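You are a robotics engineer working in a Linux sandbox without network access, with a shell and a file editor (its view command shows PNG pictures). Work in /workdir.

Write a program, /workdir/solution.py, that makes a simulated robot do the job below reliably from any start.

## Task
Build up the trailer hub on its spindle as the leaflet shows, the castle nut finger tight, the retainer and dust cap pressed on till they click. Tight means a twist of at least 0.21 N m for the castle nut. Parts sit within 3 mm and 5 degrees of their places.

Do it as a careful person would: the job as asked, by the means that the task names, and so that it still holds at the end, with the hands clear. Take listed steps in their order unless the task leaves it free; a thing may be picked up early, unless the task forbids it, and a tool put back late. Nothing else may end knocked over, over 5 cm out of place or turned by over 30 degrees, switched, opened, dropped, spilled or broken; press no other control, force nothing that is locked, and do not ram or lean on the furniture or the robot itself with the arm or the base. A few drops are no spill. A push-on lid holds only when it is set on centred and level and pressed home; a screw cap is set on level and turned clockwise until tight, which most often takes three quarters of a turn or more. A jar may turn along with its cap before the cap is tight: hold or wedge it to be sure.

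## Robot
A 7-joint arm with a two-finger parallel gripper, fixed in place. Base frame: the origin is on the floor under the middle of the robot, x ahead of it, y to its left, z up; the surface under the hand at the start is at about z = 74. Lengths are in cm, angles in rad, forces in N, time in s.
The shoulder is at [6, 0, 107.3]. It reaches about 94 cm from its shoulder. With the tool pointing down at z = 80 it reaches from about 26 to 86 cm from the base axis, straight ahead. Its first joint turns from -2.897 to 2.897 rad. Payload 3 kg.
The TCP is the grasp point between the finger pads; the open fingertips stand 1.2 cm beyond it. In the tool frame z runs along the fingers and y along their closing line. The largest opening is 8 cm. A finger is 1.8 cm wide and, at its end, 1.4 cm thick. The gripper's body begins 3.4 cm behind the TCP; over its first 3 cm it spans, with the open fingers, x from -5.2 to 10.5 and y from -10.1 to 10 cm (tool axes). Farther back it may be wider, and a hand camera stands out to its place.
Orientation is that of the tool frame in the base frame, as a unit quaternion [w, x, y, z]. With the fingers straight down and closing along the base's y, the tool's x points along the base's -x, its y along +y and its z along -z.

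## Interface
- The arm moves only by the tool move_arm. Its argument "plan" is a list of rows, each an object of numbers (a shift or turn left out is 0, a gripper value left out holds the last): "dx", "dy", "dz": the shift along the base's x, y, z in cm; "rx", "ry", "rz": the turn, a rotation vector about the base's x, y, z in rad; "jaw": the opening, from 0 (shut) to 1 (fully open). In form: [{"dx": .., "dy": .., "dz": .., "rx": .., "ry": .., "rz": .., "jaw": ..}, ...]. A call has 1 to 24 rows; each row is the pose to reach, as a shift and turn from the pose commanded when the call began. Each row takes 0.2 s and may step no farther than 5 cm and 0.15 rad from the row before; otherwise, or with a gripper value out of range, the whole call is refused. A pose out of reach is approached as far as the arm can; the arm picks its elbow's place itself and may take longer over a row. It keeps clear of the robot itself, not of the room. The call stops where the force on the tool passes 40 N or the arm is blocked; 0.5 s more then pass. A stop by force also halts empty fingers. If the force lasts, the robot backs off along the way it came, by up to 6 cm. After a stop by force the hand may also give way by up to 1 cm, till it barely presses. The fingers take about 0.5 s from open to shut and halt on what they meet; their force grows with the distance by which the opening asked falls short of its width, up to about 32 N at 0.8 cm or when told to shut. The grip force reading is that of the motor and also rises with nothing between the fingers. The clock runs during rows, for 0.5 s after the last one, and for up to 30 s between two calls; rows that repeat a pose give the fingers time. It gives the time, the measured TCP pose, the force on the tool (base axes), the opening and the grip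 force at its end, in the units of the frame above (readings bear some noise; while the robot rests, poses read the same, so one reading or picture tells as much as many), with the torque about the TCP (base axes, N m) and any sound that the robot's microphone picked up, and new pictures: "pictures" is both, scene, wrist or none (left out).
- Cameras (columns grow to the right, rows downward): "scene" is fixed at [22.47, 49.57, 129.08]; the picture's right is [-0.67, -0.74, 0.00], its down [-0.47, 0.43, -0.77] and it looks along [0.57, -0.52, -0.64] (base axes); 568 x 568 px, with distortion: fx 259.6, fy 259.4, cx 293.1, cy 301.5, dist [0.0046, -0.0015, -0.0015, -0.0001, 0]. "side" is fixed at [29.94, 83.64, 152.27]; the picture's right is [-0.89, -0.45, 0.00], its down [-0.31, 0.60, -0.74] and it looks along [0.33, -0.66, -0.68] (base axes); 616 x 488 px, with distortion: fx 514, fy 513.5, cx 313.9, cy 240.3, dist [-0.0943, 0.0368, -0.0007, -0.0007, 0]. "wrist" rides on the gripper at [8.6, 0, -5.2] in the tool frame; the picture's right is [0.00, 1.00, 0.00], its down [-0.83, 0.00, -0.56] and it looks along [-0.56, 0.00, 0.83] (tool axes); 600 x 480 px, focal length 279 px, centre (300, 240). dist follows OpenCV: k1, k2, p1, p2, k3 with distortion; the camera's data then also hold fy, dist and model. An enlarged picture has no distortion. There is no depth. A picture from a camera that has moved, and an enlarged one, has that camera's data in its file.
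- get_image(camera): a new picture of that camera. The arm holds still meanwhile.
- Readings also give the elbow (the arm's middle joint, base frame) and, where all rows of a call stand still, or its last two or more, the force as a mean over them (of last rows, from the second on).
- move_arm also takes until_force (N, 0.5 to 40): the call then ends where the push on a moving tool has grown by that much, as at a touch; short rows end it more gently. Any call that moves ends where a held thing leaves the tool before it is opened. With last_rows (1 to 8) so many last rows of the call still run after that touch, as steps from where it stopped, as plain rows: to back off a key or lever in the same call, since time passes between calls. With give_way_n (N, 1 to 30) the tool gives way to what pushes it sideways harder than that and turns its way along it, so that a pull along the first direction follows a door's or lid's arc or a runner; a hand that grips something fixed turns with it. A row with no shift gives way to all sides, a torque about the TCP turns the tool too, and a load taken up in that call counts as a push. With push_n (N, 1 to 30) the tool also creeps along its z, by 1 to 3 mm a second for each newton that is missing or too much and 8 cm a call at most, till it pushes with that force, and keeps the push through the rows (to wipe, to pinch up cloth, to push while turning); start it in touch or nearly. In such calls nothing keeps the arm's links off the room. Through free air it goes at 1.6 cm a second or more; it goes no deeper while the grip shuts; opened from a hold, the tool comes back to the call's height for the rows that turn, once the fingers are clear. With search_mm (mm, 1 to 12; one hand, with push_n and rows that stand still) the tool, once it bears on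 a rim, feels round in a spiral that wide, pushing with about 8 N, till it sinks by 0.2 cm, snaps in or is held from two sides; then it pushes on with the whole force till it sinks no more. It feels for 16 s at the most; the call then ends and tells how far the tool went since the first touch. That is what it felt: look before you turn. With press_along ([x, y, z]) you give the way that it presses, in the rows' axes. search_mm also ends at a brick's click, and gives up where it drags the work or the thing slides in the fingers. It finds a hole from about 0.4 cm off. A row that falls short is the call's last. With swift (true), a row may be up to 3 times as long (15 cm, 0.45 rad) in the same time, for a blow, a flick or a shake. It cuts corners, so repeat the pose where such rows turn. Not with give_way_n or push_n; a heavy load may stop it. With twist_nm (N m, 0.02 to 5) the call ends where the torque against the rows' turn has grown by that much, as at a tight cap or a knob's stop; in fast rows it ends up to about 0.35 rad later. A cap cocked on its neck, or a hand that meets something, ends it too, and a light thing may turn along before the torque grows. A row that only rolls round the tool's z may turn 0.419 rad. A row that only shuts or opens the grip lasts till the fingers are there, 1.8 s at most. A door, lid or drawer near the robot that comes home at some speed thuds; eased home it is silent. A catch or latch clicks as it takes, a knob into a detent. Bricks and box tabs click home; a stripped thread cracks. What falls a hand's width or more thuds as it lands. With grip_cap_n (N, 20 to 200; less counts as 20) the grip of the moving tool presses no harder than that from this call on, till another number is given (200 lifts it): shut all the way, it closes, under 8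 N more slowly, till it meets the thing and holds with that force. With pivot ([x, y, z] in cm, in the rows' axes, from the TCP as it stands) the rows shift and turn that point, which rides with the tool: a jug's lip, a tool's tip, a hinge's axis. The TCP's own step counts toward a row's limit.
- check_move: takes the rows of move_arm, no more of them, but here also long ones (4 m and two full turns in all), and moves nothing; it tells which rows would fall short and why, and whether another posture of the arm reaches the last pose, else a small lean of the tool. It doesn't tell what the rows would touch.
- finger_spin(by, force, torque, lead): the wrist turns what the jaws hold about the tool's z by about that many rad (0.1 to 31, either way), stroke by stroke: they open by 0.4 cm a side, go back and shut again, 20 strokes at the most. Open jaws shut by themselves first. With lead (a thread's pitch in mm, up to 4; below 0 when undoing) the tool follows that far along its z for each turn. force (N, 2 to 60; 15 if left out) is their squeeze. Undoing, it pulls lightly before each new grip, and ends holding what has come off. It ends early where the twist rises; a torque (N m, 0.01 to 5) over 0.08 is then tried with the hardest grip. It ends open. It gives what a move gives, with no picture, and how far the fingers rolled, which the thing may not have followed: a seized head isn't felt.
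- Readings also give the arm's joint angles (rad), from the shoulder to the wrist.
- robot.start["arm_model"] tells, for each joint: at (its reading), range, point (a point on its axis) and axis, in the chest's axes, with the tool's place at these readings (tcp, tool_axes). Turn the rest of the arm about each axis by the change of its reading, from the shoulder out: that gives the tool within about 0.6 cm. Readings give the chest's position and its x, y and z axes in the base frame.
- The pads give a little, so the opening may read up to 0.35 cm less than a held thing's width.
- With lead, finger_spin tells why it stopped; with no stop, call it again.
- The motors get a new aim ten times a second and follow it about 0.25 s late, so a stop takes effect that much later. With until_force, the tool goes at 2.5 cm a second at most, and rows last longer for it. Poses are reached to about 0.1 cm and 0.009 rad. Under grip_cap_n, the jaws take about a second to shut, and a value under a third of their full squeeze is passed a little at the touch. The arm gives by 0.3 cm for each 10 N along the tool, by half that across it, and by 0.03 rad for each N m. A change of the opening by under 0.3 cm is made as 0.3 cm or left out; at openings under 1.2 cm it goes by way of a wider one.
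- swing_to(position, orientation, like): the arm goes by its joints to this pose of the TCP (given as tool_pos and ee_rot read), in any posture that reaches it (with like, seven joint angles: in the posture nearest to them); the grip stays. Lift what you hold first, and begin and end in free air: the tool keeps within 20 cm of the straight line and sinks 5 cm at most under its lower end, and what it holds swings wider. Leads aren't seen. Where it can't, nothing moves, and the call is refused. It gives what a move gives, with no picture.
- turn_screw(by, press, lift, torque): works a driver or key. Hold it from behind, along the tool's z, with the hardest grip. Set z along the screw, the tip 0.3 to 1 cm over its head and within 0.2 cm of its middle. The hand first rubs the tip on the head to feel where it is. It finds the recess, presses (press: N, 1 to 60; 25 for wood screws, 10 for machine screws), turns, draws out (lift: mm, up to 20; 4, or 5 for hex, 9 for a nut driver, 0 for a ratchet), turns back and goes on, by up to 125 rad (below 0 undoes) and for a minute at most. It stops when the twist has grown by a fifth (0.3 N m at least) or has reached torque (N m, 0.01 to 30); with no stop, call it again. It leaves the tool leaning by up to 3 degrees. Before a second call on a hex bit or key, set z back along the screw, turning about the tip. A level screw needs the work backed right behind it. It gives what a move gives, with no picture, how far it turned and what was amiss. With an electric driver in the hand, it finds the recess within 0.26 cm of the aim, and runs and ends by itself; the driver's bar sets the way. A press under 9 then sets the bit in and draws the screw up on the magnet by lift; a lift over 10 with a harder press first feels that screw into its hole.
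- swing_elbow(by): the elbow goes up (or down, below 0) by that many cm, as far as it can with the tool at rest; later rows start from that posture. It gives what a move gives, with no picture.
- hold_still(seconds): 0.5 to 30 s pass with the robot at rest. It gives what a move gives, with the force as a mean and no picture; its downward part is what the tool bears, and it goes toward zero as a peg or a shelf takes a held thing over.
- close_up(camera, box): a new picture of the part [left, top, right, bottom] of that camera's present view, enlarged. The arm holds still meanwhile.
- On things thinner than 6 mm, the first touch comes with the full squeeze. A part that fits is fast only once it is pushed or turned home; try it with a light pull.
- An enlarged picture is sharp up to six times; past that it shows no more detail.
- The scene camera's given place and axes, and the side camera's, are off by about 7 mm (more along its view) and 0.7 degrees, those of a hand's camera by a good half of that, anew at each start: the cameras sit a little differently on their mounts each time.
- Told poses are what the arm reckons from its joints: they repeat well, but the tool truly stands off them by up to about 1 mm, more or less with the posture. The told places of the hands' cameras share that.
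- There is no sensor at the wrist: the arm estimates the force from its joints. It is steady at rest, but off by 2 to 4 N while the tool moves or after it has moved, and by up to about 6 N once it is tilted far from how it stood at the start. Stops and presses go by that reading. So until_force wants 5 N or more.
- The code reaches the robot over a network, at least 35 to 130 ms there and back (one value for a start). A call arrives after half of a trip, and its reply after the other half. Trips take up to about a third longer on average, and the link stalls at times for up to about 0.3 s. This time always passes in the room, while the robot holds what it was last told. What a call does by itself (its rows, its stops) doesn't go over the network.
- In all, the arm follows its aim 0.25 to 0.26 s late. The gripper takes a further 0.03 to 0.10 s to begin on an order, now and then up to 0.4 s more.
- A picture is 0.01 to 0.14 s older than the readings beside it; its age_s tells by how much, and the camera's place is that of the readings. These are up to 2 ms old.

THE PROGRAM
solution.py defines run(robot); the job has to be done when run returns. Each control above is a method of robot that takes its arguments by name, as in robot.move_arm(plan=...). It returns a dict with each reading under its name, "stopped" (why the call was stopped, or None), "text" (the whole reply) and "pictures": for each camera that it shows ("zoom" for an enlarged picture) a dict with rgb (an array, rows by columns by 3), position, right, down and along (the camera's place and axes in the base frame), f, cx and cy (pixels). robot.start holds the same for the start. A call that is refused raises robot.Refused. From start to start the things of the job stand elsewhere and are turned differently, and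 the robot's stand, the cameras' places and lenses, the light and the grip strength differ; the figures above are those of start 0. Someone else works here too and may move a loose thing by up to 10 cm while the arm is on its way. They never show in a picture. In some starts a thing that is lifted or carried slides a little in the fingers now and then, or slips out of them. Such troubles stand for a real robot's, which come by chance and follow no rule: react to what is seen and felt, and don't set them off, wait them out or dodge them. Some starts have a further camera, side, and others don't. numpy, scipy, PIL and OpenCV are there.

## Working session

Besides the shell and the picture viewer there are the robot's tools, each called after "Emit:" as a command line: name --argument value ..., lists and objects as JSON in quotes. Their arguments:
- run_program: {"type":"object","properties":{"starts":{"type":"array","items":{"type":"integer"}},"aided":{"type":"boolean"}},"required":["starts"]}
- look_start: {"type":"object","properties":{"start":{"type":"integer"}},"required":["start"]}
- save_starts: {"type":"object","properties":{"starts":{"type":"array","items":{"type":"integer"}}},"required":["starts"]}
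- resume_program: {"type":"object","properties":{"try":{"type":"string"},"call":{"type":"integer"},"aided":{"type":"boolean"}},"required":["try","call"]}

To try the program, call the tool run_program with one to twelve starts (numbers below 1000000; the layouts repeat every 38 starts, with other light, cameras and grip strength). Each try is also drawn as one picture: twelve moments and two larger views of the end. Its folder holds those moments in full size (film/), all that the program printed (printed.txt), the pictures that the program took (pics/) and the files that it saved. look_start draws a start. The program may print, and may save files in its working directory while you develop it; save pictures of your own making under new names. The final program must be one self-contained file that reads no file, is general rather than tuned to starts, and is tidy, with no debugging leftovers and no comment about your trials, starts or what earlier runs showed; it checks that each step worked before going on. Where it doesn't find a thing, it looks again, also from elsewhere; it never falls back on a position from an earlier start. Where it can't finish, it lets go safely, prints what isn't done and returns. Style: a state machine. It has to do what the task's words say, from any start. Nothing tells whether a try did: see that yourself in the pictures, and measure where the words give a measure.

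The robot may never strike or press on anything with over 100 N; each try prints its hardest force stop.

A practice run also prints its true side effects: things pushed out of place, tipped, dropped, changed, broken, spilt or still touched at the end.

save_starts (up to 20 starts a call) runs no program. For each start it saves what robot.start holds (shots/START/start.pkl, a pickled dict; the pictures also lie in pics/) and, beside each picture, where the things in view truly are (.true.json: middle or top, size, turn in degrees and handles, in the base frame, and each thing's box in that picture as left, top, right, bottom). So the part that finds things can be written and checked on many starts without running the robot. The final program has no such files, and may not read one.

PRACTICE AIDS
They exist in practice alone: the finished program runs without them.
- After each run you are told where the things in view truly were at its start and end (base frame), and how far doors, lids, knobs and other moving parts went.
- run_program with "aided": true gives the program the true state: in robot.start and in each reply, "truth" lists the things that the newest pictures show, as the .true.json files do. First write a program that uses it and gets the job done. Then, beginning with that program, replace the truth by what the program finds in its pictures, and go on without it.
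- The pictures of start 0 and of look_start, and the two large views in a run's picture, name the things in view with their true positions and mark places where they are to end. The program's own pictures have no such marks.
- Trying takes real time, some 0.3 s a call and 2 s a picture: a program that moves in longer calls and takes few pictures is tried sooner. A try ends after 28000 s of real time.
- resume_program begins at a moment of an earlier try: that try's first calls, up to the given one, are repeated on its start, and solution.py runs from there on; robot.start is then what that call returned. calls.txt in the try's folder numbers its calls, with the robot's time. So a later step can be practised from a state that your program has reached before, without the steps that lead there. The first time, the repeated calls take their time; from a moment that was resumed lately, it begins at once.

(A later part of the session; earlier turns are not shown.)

```bash
cd /workdir && cat src/d_job.py
```

```text
# ---------------------------------------------------------------- the job

SPINDLE_TOP = BENCH + SPINDLE.height
HUB_RIM = BENCH + WHEEL_HUB.seat + HUB.height
CLEAR_HEIGHT = SPINDLE_TOP + 6.0         # with the TCP this high the hand passes over everything
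SURVEY_HEIGHT = BENCH + 36.0
VIEWPOINTS = [(-24, 0), (-2, 0), (-12, 22), (-12, -22), (-36, 18), (-36, -18)]   # ahead of, left of the spindle
NUT_TORQUE, NUT_PITCH = 0.35, 1.5
GOOD_MATCH = 0.5
TRIES_PER_PART = 10


class GiveUp(Exception):
    """The job can't be finished."""


class Job:
    """The state machine. Each state is a method that does one step, checks it and names the next state."""

    def __init__(self, robot):
        self.robot, self.arm = robot, Arm(robot)
        self.eye = Eye(self.arm)
        self.todo = list(PARTS)
        self.places = {}                 # where the loose parts lie
        self.tries = dict.fromkeys(PARTS, 0)
        self.spindle = self.leaflet = self.chart = None
        self.part = self.grasp = self.held = None      # held is the part's pose in the tool frame

    def run(self):
        state = self.find_spindle
        try:
            while state:
                try:
                    state = state()
                except (Interrupted, self.robot.Refused):
                    state = self.recover
        except GiveUp as reason:
            self.stop(reason)

    # ---- what is known about the bench

    @property
    def fitted(self):
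        return [part for part in PARTS if part not in self.todo]

    @property
    def work_axes(self):
        return tool_axes(bearing(self.spindle.foot))

    def seat_of(self, part):
        return Pose(self.spindle.foot + part.seat * UP)

    def hiders(self):
        """What stands on the plate and may hide an edge."""
        return [(SPINDLE.inside, self.spindle)] + [(part.shape.inside, self.seat_of(part)) for part in self.fitted]

    def columns(self, without=(), fitted=()):
        """The obstacles on the bench, as upright cylinders."""
        middle = self.spindle.foot[:2]
        columns = [(*middle, 1.25, SPINDLE_TOP - 1.5), (*middle, 0.95, SPINDLE_TOP), (*middle, 3.5, BENCH + 3.8)]
        columns += [(*corner[:2], 1.6, BENCH + 0.8)
                    for corner in self.spindle.place(box_points((-3.6, 3.6), (-5.6, 5.6), (0, 0), 3.6))]
        for part in PARTS:
            if part in self.fitted or part in fitted:
                columns += part.columns(self.seat_of(part).foot)
            elif part in self.places and part not in without:
                columns += part.columns(self.places[part].foot)
        return columns

    def grasp_of(self, part, without=(), fitted=()):
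        return plan_grasp(part, self.places[part], self.columns((part, *without), fitted), self.leaflet)

    def carrying_height(self):
        return max(CLEAR_HEIGHT - 1, SPINDLE_TOP + 3.0 + self.held.foot[2])

    # ---- looking

    def sight_spindle(self, guess, reach):
        view = self.eye.close(SPINDLE, guess, reach + 0.5)
        pose = search(view, SPINDLE, guess, lattice(*[(way, reach, reach / 8) for way in np.eye(3)]), blur=2.5)
        pose = refine(view, SPINDLE, pose, freedom(0.5, 0.5, 0.5, 0.015, 0.015, 0.03))
        points = view.visible(SPINDLE, pose)[0]
        return view, pose, points, view.project(pose.place(points))

    def sight_leaflet(self, chart):
        """The leaflet's foot is where the bench's green ends behind the spindle."""
        strips = self.spindle.place(lattice((ACROSS, 14, 1.0))[:, None] + np.outer(np.arange(8, 34, 0.25), ALONG))
        green = cv2.blur(chart.view.sample(chart.colours["green"], strips), (5, 1)) > 0.5
        ends = 8 + 0.25 * (green * np.arange(green.shape[1])).max(1)
        return Pose(self.spindle.place(np.percentile(ends, 60) * ALONG), self.spindle.axes)

    def sight_loose(self, parts, guess, reach):
        """Which of these parts lies near the guess, and how: (part, pose), or None."""
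        view = self.eye.close(parts[0].shape, guess, reach + (3.5 if parts[0].shape is WASHER else 0.7))
        fits = [(part, self.fit_loose(view, part, guess, reach)) for part in parts]
        part, pose = max(fits, key=lambda fit: fit[1].match)
        return (part, pose) if pose.match > GOOD_MATCH else None

    def fit_loose(self, view, part, guess, reach):
        shape, sight = part.shape, view.camera()[0] - guess.foot
        turns = np.outer(np.arange(0, shape.period or 0.1, 0.13), UP)
        fits = []
        for height in (0, 0.8, REST_HEIGHT) if shape is WASHER else (0, 0.8):
            pose = Pose(guess.foot + sight * (BENCH + height - guess.foot[2]) / sight[2])
            if height == 0.8 and level_distance(pose.foot, self.spindle.foot) > 9:
                continue
            pose = search(view, shape, pose, level_grid(reach, 0.1), turns, self.hiders(), blur=2.5)
            fits.append(refine(view, shape, pose, freedom(0.3, 0.3, 0.02, rz=0.1 * bool(shape.period)), self.hiders()))
        pose = max(fits, key=lambda fit: fit.match)
        if shape is WASHER:
            pose.axes = turn(self.rail_yaw(view, pose) * UP)
        return pose

    @staticmethod
    def rail_yaw(view, washer):
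        """The direction in which the wooden rest is longest."""
        offsets = level_grid(5.0, 0.2)
        wood = view.sample(view.colours()["wood"], (washer.foot - 0.8 * UP + offsets)[None])[0]
        wood *= np.linalg.norm(offsets, axis=1) < 5.0
        if wood.sum() < 50:
            return 0.0
        spread = np.cov(offsets[:, :2].T, aweights=wood)
        return 0.5 * np.arctan2(2 * spread[0, 1], spread[0, 0] - spread[1, 1])

    def update_places(self, chart):
        """Checks the places of the loose parts against a wide picture, and looks closer at what is new."""
        ahead, aside, _ = np.moveaxis(self.leaflet.local(chart.grid), -1, 0)
        allowed = ((ahead < 0) | (np.abs(aside) > 30)) & (level_distance(chart.grid, self.spindle.foot) > 3.5)
        seen = set()
        for look in ("seal", "retainer", "washer", "hub", "nut", "cap", "bearing"):
            alike = [part for part in self.todo if part.look == look]
            candidates = chart.places(look, allowed) if alike else []
            seen.update(part for part in alike if part in self.places
                        and any(level_distance(foot, self.places[part].foot) < 1.2 for _, foot in candidates))
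            for score, foot in candidates:
                missing = [part for part in alike if part not in seen]
                if not missing or score < 0.5 and all(part in self.places for part in missing):
                    break
                if any(level_distance(foot, self.places[part].foot) < part.shape.radius + 1 for part in seen):
                    continue
                guess = Pose(foot + UP * (REST_HEIGHT if look == "washer" else 0))
                found = self.sight_loose(missing, guess, 2.0 if look == "hub" else 1.2)
                if found:
                    self.places[found[0]] = found[1]
                    seen.add(found[0])

    def sight_held(self):
        """The part's pose in the tool frame, or None if it isn't between the fingers."""
        part, hand = self.part, self.arm.pose
        squash = np.diag([1, min((self.arm.opening + 0.06) / part.width, 1) if part.squash else 1, 1])
        guess = Pose(hand.place(self.held.foot), hand.axes @ squash @ self.held.axes)
        view = self.eye.close(part.shape, guess, 0.8)
        along, across, out = hand.axes.T
        shifts = lattice((along, 0.9, 0.07), (out, 1.5, 0.07)) + 0.9 * out
        pose = search(view, part.shape, guess, shifts, np.outer(span(0.4, 0.08), across), self.hiders())
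        ways = freedom(0.2, 0.03, 0.1, 0.01, 0.03, 0.03 * bool(part.shape.period), hand.axes)
        pose = refine(view, part.shape, pose, ways, self.hiders())
        axes = np.linalg.inv(hand.axes @ squash) @ pose.axes
        return Pose(hand.local(pose.foot), axes) if pose.match > GOOD_MATCH else None

    def sight_fitted(self, part):
        """The part's pose on the spindle, or None if it doesn't show there."""
        self.arm.travel(at_height(self.spindle.foot, CLEAR_HEIGHT + 1), self.work_axes, CLEAR_HEIGHT)
        shape, seat = part.shape, self.seat_of(part)
        view = self.eye.close(shape, seat, 1.0)
        turns = np.outer(np.arange(0, shape.period or 0.1, 0.1), UP)
        shifts = level_grid(0.1, 0.05)[:, None] + np.outer(np.arange(-0.3, 2.0, 0.08), UP)
        pose = search(view, shape, seat, shifts.reshape(-1, 3), turns, self.hiders())
        pose = refine(view, shape, pose, freedom(0.03, 0.03, 0.2, 0.02, 0.02, 0.05 * bool(shape.period)), self.hiders())
        return pose if pose.match > GOOD_MATCH else None

    # ---- states

    def find_spindle(self):
        view = self.eye.first
        for angle in (0.4, -0.1, 0.9, -0.6, 1.4, None):
            for _, foot in BenchMap(view).places("spindle"):
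                close = self.eye.close(SPINDLE_AND_PLATE, Pose(foot), 4.0)
                turns = np.outer(bearing(foot) + np.arange(-np.pi / 2, np.pi / 2, 0.05), UP)
                pose = search(close, SPINDLE_AND_PLATE, Pose(foot), level_grid(3.5, 0.2), turns, blur=2.5)
                pose = refine(close, SPINDLE_AND_PLATE, pose, freedom(1, 1, 0.4, 0.007, 0.007, 0.1), reaches=(6, 4, 4))
                if pose.match > 0.35:
                    self.spindle = Pose(at_height(pose.foot, BENCH), turn(pose.yaw * UP))
                    return self.calibrate
            if angle is not None:
                self.arm.travel(at_height(SHOULDER + 33 * heading(angle), SURVEY_HEIGHT), tool_axes(angle), SURVEY_HEIGHT)
                view = self.eye.wide()
        raise GiveUp("the spindle wasn't found")

    def calibrate(self):
        facing, sightings = bearing(self.spindle.foot), []
        for back, above, roll in ((16, 17, 0), (0, 12, -1.5), (0, 8, 2.6), (0, 2, 1.5), (0, 2, -1.2), (0, 1, 0)):
            position = at_height(self.spindle.foot - back * heading(facing), SPINDLE_TOP + above)
            self.arm.travel(position, tool_axes(facing + roll), position[2])
            sighting = self.sight_spindle(self.spindle, 1.0 if len(sightings) < 3 else 0.4)
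            if sighting[1].match > 0.35:
                sightings.append(sighting)
                self.spindle = self.eye.calibrate(sightings)
        if len(sightings) < 4:
            raise GiveUp("the spindle couldn't be measured")
        return self.survey

    def survey(self):
        """Looks over the bench, from further places as long as a part is missing."""
        for ahead, aside in VIEWPOINTS:
            out = (self.spindle.place(np.array([ahead, aside, 0])) - SHOULDER) * [1, 1, 0]
            position = at_height(SHOULDER + unit(out) * np.clip(np.linalg.norm(out), 30, 72), SURVEY_HEIGHT)
            self.arm.travel(position, tool_axes(self.spindle.yaw), CLEAR_HEIGHT)
            chart = BenchMap(self.eye.wide())
            if (ahead, aside) == VIEWPOINTS[0]:
                self.chart, self.leaflet = chart, self.leaflet or self.sight_leaflet(chart)
            self.update_places(chart)
            if all(part in self.places for part in self.todo):
                break
        if self.todo[0] not in self.places:
            raise GiveUp(f"the {self.todo[0].name} wasn't found")
        return self.choose

    def choose(self):
        """Picks the next part, or first one that the hub would shut in, or the hub where it is in the way."""
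        def cost(part, **changes):
            grasp = self.grasp_of(part, **changes)
            return grasp.cost if grasp else 999.0

        self.part = self.todo[0]
        if self.part is WHEEL_HUB:
            for part in self.todo[1:]:
                if part in self.places and self.tries[part] < 3 and cost(part, fitted=[WHEEL_HUB]) > cost(part) + 2:
                    self.part = part
                    break
        if self.part is not WHEEL_HUB and WHEEL_HUB in self.places and self.tries[WHEEL_HUB] < 3:
            if cost(self.part) > cost(self.part, without=[WHEEL_HUB]) + 4:
                self.part = WHEEL_HUB
        return self.approach

    def approach(self):
        """Hovers over the part and looks again, since it may have been moved."""
        part = self.part
        self.tries[part] += 1
        if self.tries[part] > TRIES_PER_PART:
            raise GiveUp(f"the {part.name} couldn't be fitted")
        for _ in range(3):
            place, self.grasp = self.places[part], self.grasp_of(part)
            if not self.grasp:
                raise GiveUp(f"the {part.name} is out of reach")
            self.arm.jaws(self.grasp.opening)
            self.arm.travel(place.foot + self.grasp.shift + 7 * UP, self.grasp.axes, CLEAR_HEIGHT)
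            found = self.sight_loose([part], place, 1.5)
            if not found:
                break
            self.places[part] = found[1]
            if np.linalg.norm(found[1].foot - place.foot) < 0.7:
                return self.grip
        del self.places[part]
        return self.survey

    def grip(self):
        part, grasp, arm = self.part, self.grasp, self.arm
        place = self.places.pop(part)
        if arm.move(place.foot + grasp.shift + 1.5 * UP, grasp.axes, 0.5, until_force=8):
            return self.recover
        found = self.sight_loose([part], place, 0.6)
        if not found:
            return self.recover
        place = found[1]
        arm.go(place.foot + grasp.shift + 1.5 * UP, grasp.axes)
        if arm.feel_down(place.foot + grasp.shift, grasp.axes) > 0.35:
            return self.recover
        arm.jaws(part.width - part.squash if part.squash else 0)
        if not -0.6 < arm.opening - part.width + part.squash < 0.6:
            return self.recover
        axes = arm.axes.T @ (place.axes if part.shape.period else turn(grasp.yaw * UP))
        self.held = Pose(arm.pose.local(place.foot) * [1, 0, 1], axes)
        arm.go(arm.position + 2 * UP, step=1.0)
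        return self.carry if part is self.todo[0] and not grasp.tilt else self.set_down

    def set_down(self):
        """Stands the part on a free spot, where it can be gripped from straight above."""
        arm, part = self.arm, self.part
        pose = plan_set_down(part, arm.pose, self.held, self.chart, self.columns(), self.leaflet)
        if not pose:
            raise GiveUp(f"there is no room to put down the {part.name}")
        position, axes = pose
        arm.travel(position + 2 * UP, axes, self.carrying_height())
        arm.feel_down(position, axes)
        self.places[part] = Pose(at_height(arm.pose.place(self.held.foot), BENCH), arm.axes @ self.held.axes)
        self.let_go()
        return self.survey

    def carry(self):
        """Brings the part over the spindle and measures how it sits in the fingers."""
        self.arm.travel(at_height(self.spindle.foot, self.carrying_height()), self.work_axes, self.carrying_height())
        held = self.sight_held()
        if not held:
            return self.recover
        self.held = held
        return self.put_on

    def tool_pose_for(self, foot):
        """The tool's position and axes with the held part level and its foot at that point."""
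        axes = turn(-lean_of(self.work_axes @ self.held.axes[:, 2])) @ self.work_axes
        return foot - axes @ self.held.foot, axes

    def put_on(self):
        """Lowers the part over the spindle as far as the hand can follow, or till it bears.
        A ring that catches on an edge tips in the fingers: it is levelled and tried nearer to that edge."""
        arm, part, middle = self.arm, self.part, self.spindle.foot
        top = max([SPINDLE_TOP] + [self.seat_of(other).foot[2] + other.shape.height for other in self.fitted])
        arm.go(*self.tool_pose_for(at_height(middle, top + 0.8)), step=1.0, settle=1)
        floor = HUB_RIM + TIP + 0.1 if WHEEL_HUB in self.fitted else SPINDLE_TOP - 3.0
        for force in (6, 7, 8, 10, 12, 15):
            position, axes = self.tool_pose_for(at_height(middle, BENCH + part.touch))
            arm.feel_down(at_height(position, max(position[2] - 0.5, floor)), axes, force)
            if arm.position[2] < max(position[2], floor) + 0.25:
                return {"slip": self.release, "screw": self.screw, "press": self.press}[part.fitting]
            self.held = self.sight_held()
            if not self.held:
                return self.recover
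            foot, lean = arm.pose.place(self.held.foot), (arm.axes @ self.held.axes[:, 2]) * [1, 1, 0]
            middle = foot - 0.03 * unit(lean) * (0.03 < np.linalg.norm(lean) < 0.2)
            arm.go(*self.tool_pose_for(middle + 0.8 * UP), step=0.5, settle=1)
        return self.carry

    def release(self):
        self.let_go()
        return self.inspect

    def screw(self):
        for _ in range(4):
            reply = self.arm.read(self.robot.finger_spin(by=31, force=15, torque=NUT_TORQUE, lead=NUT_PITCH))
            if reply["stopped"]:
                break
        self.let_go()
        return self.inspect

    def press(self):
        for force in (10, 20, 30, 30):
            if self.arm.push(force):
                break
        self.let_go()
        self.arm.move(self.arm.position + 4.4 * UP)
        return self.inspect

    def inspect(self):
        part = self.part
        pose = self.sight_fitted(part)
        if not pose or pose.foot[2] - self.seat_of(part).foot[2] > 0.25 or pose.tilt > 0.07:
            raise GiveUp(f"the {part.name} isn't in its place")
        self.todo.remove(part)
        return self.survey if self.todo else self.finish

    def recover(self):
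        self.let_go()
        self.arm.move(at_height(self.arm.position, max(self.arm.position[2], CLEAR_HEIGHT)), step=2.0)
        return self.survey

    def finish(self):
        self.arm.move(at_height(self.arm.position, SURVEY_HEIGHT))
        print("The hub is built up.")

    def let_go(self):
        self.arm.jaws(self.part.width + 2.3)
        self.held = None

    def stop(self, reason):
        print(f"Stopped: {reason}. Not fitted: {', '.join(part.name for part in self.todo)}.")


def run(robot):
    Job(robot).run()
```

```bash
cd /workdir && cat dev/hook.py dev/build.py dev/lab.py dev/summ.py dev/show.py dev/t_plan.py dev/o_flip.py dev/x_lib.py; ls runs | tail -30
```

```text
# ======== development hook (never part of the final program)
import pickle as _pk, time as _tm
np.set_printoptions(precision=2, suppress=True, linewidth=200)
_LOG = []
_OUT = open('dev.txt', 'w'); _print = print; _BRIEF = []


def print(*a):
    line = ' '.join(map(str, a)); _OUT.write(line + '\n'); _OUT.flush()
    if line.startswith(('Stopped', 'The hub', 'END')): _print(line[:200])


_LAST = {}
_NAMES = {id(v): k for k, v in list(globals().items()) if isinstance(v, Shape)}
_TRUE = {"SEAL": "seal", "NARROW_END_UP": "bearing", "WIDE_END_UP": "bearing", "HUB": "hub", "WASHER": "washer", "NUT": "castle", "RETAINER": "retainer", "CAP": "cap"}


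class _Spy:
    def __init__(s, robot):
        s._r = robot; s.start = robot.start; s.Refused = robot.Refused; s.n = 0

    def __getattr__(s, name):
        f = getattr(s._r, name)

        def call(**kw):
            try:
                r = f(**kw)
            except s._r.Refused as e:
                print('   REFUSED', name, str(e)[:200]); raise
            s.n += 1; _LAST['n'] = s.n
            if 'tool_pos' in r: _LAST['r'] = r
            if name in ('get_image', 'close_up'):
                pic = dict(list(r['pictures'].values())[0])
                pic['rgb'] = cv2.imencode('.png', pic['rgb'])[1]
                _LOG.append(dict(pic=pic, truth=r.get('truth'), n=s.n, state=_LAST.get('state'), fits=[],
                                 p=_LAST.get('r', s.start)['tool_pos'], q=_LAST.get('r', s.start)['ee_rot']))
            else:
                odd = {k: v for k, v in r.items() if k in ('stopped', 'heard', 'fingers rolled') and v or 'reach' in k}
                if odd or 'push_n' in kw or name == 'finger_spin':
                    print('     ', s.n, name, {k: v for k, v in kw.items() if k != 'plan'}, 'p', r['tool_pos'], 'F', r['force'], 'op', r['opening'], str(odd).replace("'stopped': ", '').replace('stopped in ', '').replace('the force on the tool changed by as much as was asked', 'touch').replace('; the commanded pose is now the measured one', '')[:70])
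            return r
        return call


_refine = refine


def refine(view, shape, pose, ways, hiders=(), **kw):
    out = _refine(view, shape, pose, ways, hiders, **kw)
    name = _NAMES.get(id(shape), '?'); e = _LOG[-1]; note = ''
    if e['truth'] and name in _TRUE:
        ts = [t for t in e['truth'] if _TRUE[name] in t['name']]
        if ts:
            mid = out.place(shape.height / 2 * UP)
            t = min(ts, key=lambda t: np.linalg.norm(mid - t['centre']))
            note = f"err {mid - t['centre']} true tilt {t['tilt']}"
    e['fits'].append(dict(shape=name, foot=out.foot.copy(), axes=out.axes.copy(), match=out.match, mount=view.mount.copy(), start=(pose.foot.copy(), pose.axes.copy()), ways=ways,
                          px=view.project(out.place(view.visible(shape, out, hiders)[0]))))
    print(f"    fit[{len(_LOG) - 1}] {name} {out.foot} tilt {np.degrees(out.tilt):.1f} m {out.match:.2f} s {pose.match:.2f} {note}")
    return out


def _wrap(name):
    f = getattr(Job, name)

    def state(self):
        _LAST['state'] = name + ' ' + (self.part.name if self.part else '')
        r = _LAST.get('r', {})
        print(f"[{_LAST.get('n')}] t={r.get('time')} {_LAST['state']} p {self.arm.position} op {self.arm.opening}" + (f" held {self.held.foot} {self.held.axes[:, 2]}" if self.held else ''))
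        try:
            return f(self)
        except (Interrupted, GiveUp) as e:
            print('   !!', type(e).__name__, e); raise
        finally:
            if name == 'calibrate': print('    mount', self.eye.mount * [1, 1, 1, 100, 100, 100], 'spindle', self.spindle.foot, round(self.spindle.yaw, 3))
            if name == 'approach' and self.grasp: g = self.grasp; print(f"    grasp yaw {wrap(g.yaw - bearing(self.arm.position)):.2f} tilt {g.tilt} shift {g.shift} room {g.room:.1f}")
            if name == 'survey' and self.leaflet and 'leaf' not in _LAST: _LAST['leaf'] = 1; print('    leaflet', self.spindle.local(self.leaflet.foot))
    setattr(Job, name, state)


for _n in STATES_FOR_HOOK:
    _wrap(_n)


def run(robot):
    job = Job(_Spy(robot))
    try:
        job.run()
    finally:
        print('END t', _LAST.get('r', {}).get('time'), 'calls', _LAST.get('n'), 'pictures', len(_LOG), 'cpu', round(_tm.process_time()))
        _pk.dump(_LOG, open('log.pkl', 'wb'))
import sys,re
src=''.join(open(f'/workdir/src/{n}.py').read() for n in ('a_vision','b_arm','c_plan','d_job'))
open('/workdir/dev/prog.py','w').write(src)
if 'final' not in sys.argv:
    st=src[src.index('# ---- states'):]
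    if '# ---- helpers' in st: st=st[:st.index('# ---- helpers')]
    states=[n for n in re.findall(r'    def (\w+)\(self\):',st) if n!='let_go']
    src+='\nSTATES_FOR_HOOK='+repr(states)+open('/workdir/dev/hook.py').read()
    for a in sys.argv[1:]:
        src+='\n'+open(a).read()
open('/workdir/solution.py','w').write(src)
compile(src,'solution.py','exec'); print('built',len(src.splitlines()))
import sys,importlib; sys.path.insert(0,'/workdir/dev')
from show import *
from prog import *
import prog
np.set_printoptions(precision=3,suppress=True,linewidth=180)
def view_of(l,mount=None):
    pic=dict(l['pic']); pic['rgb']=rgb(l)
    return View(pic,l['fits'][0]['mount'] if mount is None else mount)
def hand_of(l): return Pose(np.array(l['p'],float),Rotation.from_quat(np.roll(l['q'],-1)).as_matrix())
def overlay(v,shape,pose,hiders=(),k=2):
    im=cv2.resize(v.rgb,None,fx=k,fy=k,interpolation=cv2.INTER_CUBIC)
    for p in (v.project(pose.place(v.visible(shape,pose,hiders)[0]))+0.5)*k-0.5: cv2.circle(im,(int(p[0]*8),int(p[1]*8)),10,(0,255,255),-1,cv2.LINE_AA,3)
    return im[::-1,::-1]
def visible_mask(v,shape,pose,hiders=()):
    pts=v.visible(shape,pose,hiders)[0]
    keys={tuple(p) for p in pts}
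    return np.array([tuple(p) in keys for p in shape.points])
def fit_params(make,par,sig,items,reaches=(8,6,4,3,3,2,2)):
    """items: (view,pose,ways)"""
    par=np.array(par,float); sig=np.array(sig,float); p0=par.copy(); xs=[np.zeros(len(w)) for _,_,w in items]
    for reach in reaches:
        sh=make(par); C=[]
        for (v,pose,w),x in zip(items,xs):
            P=pose.moved(x@w,sh.height/2); m=visible_mask(v,sh,P)
            px,n=v.normals(P,sh.points[m],sh.tangents[m]); o,ok=v.edges(px,n,reach)
            C.append((np.where(m)[0][ok],(px+o[:,None]*n)[ok],n[ok],m.sum()))
        J=[(make(par+0.01*e).points-sh.points)/0.01 for e in np.eye(len(par))]
        def res(z,parts=False):
            pts=sh.points+np.tensordot(z[:len(par)]-par,J,1); k=len(par); R=[]
            for (v,pose,w),(idx,t,n,_) in zip(items,C):
                x=z[k:k+len(w)]; k+=len(w)
                R.append(((v.project(pose.moved(x@w,sh.height/2).place(pts[idx]))-t)*n).sum(1))
            return R if parts else np.concatenate(R+[(z[:len(par)]-p0)/sig*0.5,z[len(par):]*0.5])
        z=least_squares(res,np.r_[par,np.concatenate(xs)],loss='cauchy',f_scale=0.3*reach,max_nfev=8).x
        R=res(z,True); k=len(par); par=z[:k]
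        for i,x in enumerate(xs): xs[i]=z[k:k+len(x)]; k+=len(x)
    sh=make(par)
    return par,[pose.moved(x@w,sh.height/2) for (v,pose,w),x in zip(items,xs)],[round((np.abs(r)<1.2).sum()/c[3],2) for r,c in zip(R,C)],(R,C)
import sys,glob,re
for d in sorted(glob.glob('/workdir/runs/'+sys.argv[1]+'*'),key=lambda d:(d[:17],int(re.search(r'start(\d+)',d).group(1)))):
    try: T=open(d+'/dev.txt').read().splitlines()
    except OSError: continue
    ev=[];st='';n=0
    for l in T:
        m=re.match(r'\[(\w+)\] t=\S+ (\w+) ?(.*?) p \[',l)
        if m:
            n=m.group(1); st=m.group(2)+':'+''.join(w[:3] for w in m.group(3).split()[-2:])
            if m.group(2) not in('find_spindle','calibrate','survey','choose','approach','grip','carry','put_on','release','inspect','screw','press','finish'): ev.append(f'{n}{st}')
        elif '!!' in l: ev.append('!'+('LEFT' if 'left the tool' in l else '40N' if '40 N' in l else l.split('!! ')[1][:50]))
        elif 'REFUSED' in l: ev.append('REFUSED')
        elif 'touch' in l and st.startswith('put_on:inn'): ev.append('c')
        elif 'push_n' in l and 'heard' in l: ev.append('snap'+re.search(r"'push_n': (\d+)",l).group(1))
        elif "'thud'" in l: ev.append('thud')
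    print(d.split('/')[-1],' '.join(ev)[:int(sys.argv[2]) if len(sys.argv)>2 else 420],'|',T[-2][:40],T[-1][4:])
import sys,glob,cv2; sys.path.insert(0,'/workdir/dev')
from mont import *
def load(run):
    d=sorted(glob.glob('/workdir/runs/*'))[-1] if run=='-' else glob.glob('/workdir/runs/'+run+'*')[0]
    L=pickle.load(open(d+'/log.pkl','rb'))
    for i,l in enumerate(L): l['i']=i; l['run']=d.split('/')[-1]
    return L
def rgb(l): return cv2.imdecode(l['pic']['rgb'],1)
def draw(l,over=True):
    im=rgb(l)
    if over and l['fits']:
        f=max(l['fits'],key=lambda f:f['match'])
        for p in f['px']: cv2.circle(im,(int(p[0]*8),int(p[1]*8)),8,(255,0,255),-1,cv2.LINE_AA,3)
    return im[::-1,::-1]
def label(l): return f"{l['run']} {l['i']} {l['state']} "+' '.join(f"{f['match']:.2f}" for f in l['fits'])
if __name__=='__main__':
    S=[]
    for a in sys.argv[1:]:
        if ':' not in a: continue
        run,sel=a.split(':',1); L=load(run)
        S+=[L[i] for i in eval(sel)] if sel[0] in '[r' and not sel[:3]=='rec' else [l for l in L if sel in (l['state'] or '')]
    cols=4 if len(S)>6 else 3
    mont([draw(l,'raw' not in sys.argv) for l in S],min(cols,len(S)),'/tmp/m1.png',[label(l) for l in S],scale=0.7 if len(S)>6 else 1)
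import sys,pickle,time,types
src=''.join(open(f'/workdir/src/{n}.py').read() for n in ('a_vision','b_arm','c_plan'))
m=types.ModuleType('a_vision'); sys.modules['a_vision']=m; exec(src,m.__dict__); globals().update(m.__dict__)
LAY=pickle.load(open('/workdir/dev/layouts.pkl','rb'))
names=['seal','inner','hub','outer','washer','nut','retainer','cap']
EDGE={0:23.5,1:22,2:22,3:23,4:18,5:22.5,6:20,7:20,8:19,9:22.5,10:17.5,11:23,12:20.5,13:21.5,14:23,15:20,16:24,18:21.5,19:22}
for s,l in LAY.items():
    if s==17: continue
    S=l['spindle']; S.foot[2]=74
    leaf=Pose(S.place(EDGE[s]*ALONG),S.axes)
    base=[(*S.foot[:2],1.3,87.11),(*S.foot[:2],3.5,77.8)]+[(*S.place(np.array([x,y,0]))[:2],1.6,74.8) for x in (-3.6,-1.2,1.2,3.6) for y in (-5.6,-2.8,0,2.8,5.6) if abs(x)>3 or abs(y)>5]
    P={p:Pose(l['parts'][n][0],turn((l['parts'][n][1]+(np.pi/2 if n=='washer' else 0))*UP)) for p,n in zip(PARTS,names)}
    o=[];t0=time.time()
    for k,p in enumerate(PARTS):
        cols=base+[c for q in PARTS[k+1:] for c in q.columns(P[q].foot)]+[c for q in PARTS[:k] if q.shape is not WASHER for c in q.columns(S.foot+q.seat*UP)]
        g=plan_grasp(p,P[p],cols,leaf)
        if k>2 and (g is None or g.room<1.0):
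            cols=base+[c for q in PARTS[2:] if q is not p for c in q.columns(P[q].foot)]
            g=plan_grasp(p,P[p],cols,leaf); o.append('PRE')
        if g is None: o.append(names[k]+' NONE')
        elif g.tilt or g.room<1.2: o.append(f"{names[k]} y{wrap(g.yaw-bearing(P[p].foot)):.1f} t{g.tilt:.2f} s{np.hypot(*g.shift[:2]):.1f} room{g.room:.1f}")
    print(s,' | '.join(o),round(time.time()-t0,1))
def run(robot):
    spy=_Spy(robot); job=Job(spy); a=job.arm
    job.find_spindle(); job.calibrate(); job.survey()
    def truth(name,near):
        rep=robot.get_image(camera='side')
        if not any(name in t['name'] for t in rep['truth']): rep=robot.get_image(camera='wrist')
        if not any(name in t['name'] for t in rep['truth']): rep=robot.get_image(camera='scene')
        ts=[t for t in rep['truth'] if name in t['name'] and 'rest' not in t['name']]
        if not ts: return None,None,None
        t=min(ts,key=lambda t:level_distance(np.array(t['centre']),near)); return np.array(t['centre']),t['tilt'],t['yaw']
    S=np.array([58,-8,BENCH]); Y=bearing(S)
    def pics(part,c,tag):
        _LAST['state']=tag+' '+part.name
        for dz,back,dy in ((36,10,0),(8,0,0),(8,0,1.3),(8,0,-1.3),(8,0,2.6),(3.5,0,0)):
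            a.travel(at_height(c-back*heading(Y),BENCH+dz),tool_axes(Y+dy),BENCH+8 if dz>5 else 0)
            job.eye.close(part.shape,Pose(c-part.shape.height/2*UP),1.5); _LOG[-1]['mount']=job.eye.mount.copy(); _LOG[-1]['Y']=Y
    try:
      for n,(k,name) in enumerate(PICK):
        part=PARTS[k]; job.part=part; job.approach(); st=job.grip(); g=job.grasp
        dy=wrap(g.yaw-bearing(a.position)); 
        a.travel(at_height(S,BENCH+5),tool_axes(Y,g.tilt),CLEAR_HEIGHT); a.feel_down(at_height(S,BENCH+1),force=5); a.jaws(min(8,part.width+2.3)); a.rise(BENCH+8)
        out=[]
        for stroke in range(4):
            c,tilt,yaw=truth(name,S); out.append(f'{tilt}@{(c-S).round(1)}')
            kind=round(tilt/90)
            if kind and (k,kind) not in DONE: DONE.add((k,kind)); pics(part,c,f'rest{kind}')
            side=45<tilt<135; t0=0.5 if not side else 0.25
            shift=0 if side else ((0.9-0.25)*np.cos(t0)-1.2*np.sin(t0))
            goal=c+shift*heading(Y); goal[2]=max(c[2],BENCH+1.2*np.cos(t0)+0.9*np.sin(t0)-0.2)
            a.jaws(min(8,part.width+2.3)); a.travel(goal+3*UP,tool_axes(Y,t0),BENCH+8); a.feel_down(goal,force=5); z0=a.position[2]-BENCH; a.jaws(part.width-part.squash if part.squash else 0); op=a.opening
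            a.go(a.position+4*UP,step=1); a.go(at_height(S,BENCH+6),tool_axes(Y,-1.0),settle=1)
            mid=truth(name,S)
            a.feel_down(at_height(S,BENCH+1.5),force=5); z1=a.position[2]-BENCH; low=truth(name,S)
            a.jaws(min(8,part.width+2.3)); a.go(a.position-4*a.axes[:,2],step=1); a.go(at_height(a.position,BENCH+9),tool_axes(Y))
            out.append(f'(z{z0:.1f} op{op} held {mid[1]} z{z1:.1f} {low[1]} c{(low[0][2] if low[1] else 0)-BENCH:.1f})')
        c,tilt,yaw=truth(name,S); out.append(f'{tilt}@{(c-S).round(1)}'); _print(part.name,' '.join(out))
        a.travel(at_height(c,BENCH+4),tool_axes(Y),BENCH+8); a.feel_down(at_height(c,BENCH+1.3),force=5); a.jaws(0)
        a.travel(np.array([42+8*n,-30,BENCH+1.8]),tool_axes(Y),BENCH+8); a.jaws(8); a.rise(CLEAR_HEIGHT); job.todo.remove(part); job.held=None
    finally: _pk.dump(_LOG,open('log.pkl','wb'))
DONE=set()
PICK=[(5,'castle'),(7,'cap'),(1,'bearing'),(0,'seal')]
Job.fitted=property(lambda s:[])
class X:
    def __init__(s,robot):
        s.r=robot; s.arm=Arm(robot); s.n=0
    def truth(s,name,near=None,save=None):
        rep=s.r.get_image(camera='wrist')
        if save: cv2.imwrite(save+'.png',rep['pictures']['wrist']['rgb'][::-1,::-1,::-1])
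        ts=[t for t in rep['truth'] if name in t['name'] and 'rest' not in t['name']]
        if not ts: return None
        near=s.arm.position if near is None else near
        t=min(ts,key=lambda t:level_distance(np.array(t['centre']),near))
        return np.array(t['centre']),t['tilt'],t['yaw']
020_start12
020_start13
020_start14
020_start15
020_start16
020_start17
020_start18
020_start19
020_start3
020_start9
021_start10
022_start10
023_start1
024_start1
025_start1
026_start1
027_start38
028_start38
029_start38
030_start38
031_start38
032_start38
033_start38
034_start38
035_start38
036_start38
037_start38
038_start0
039_start0
040_start0
```

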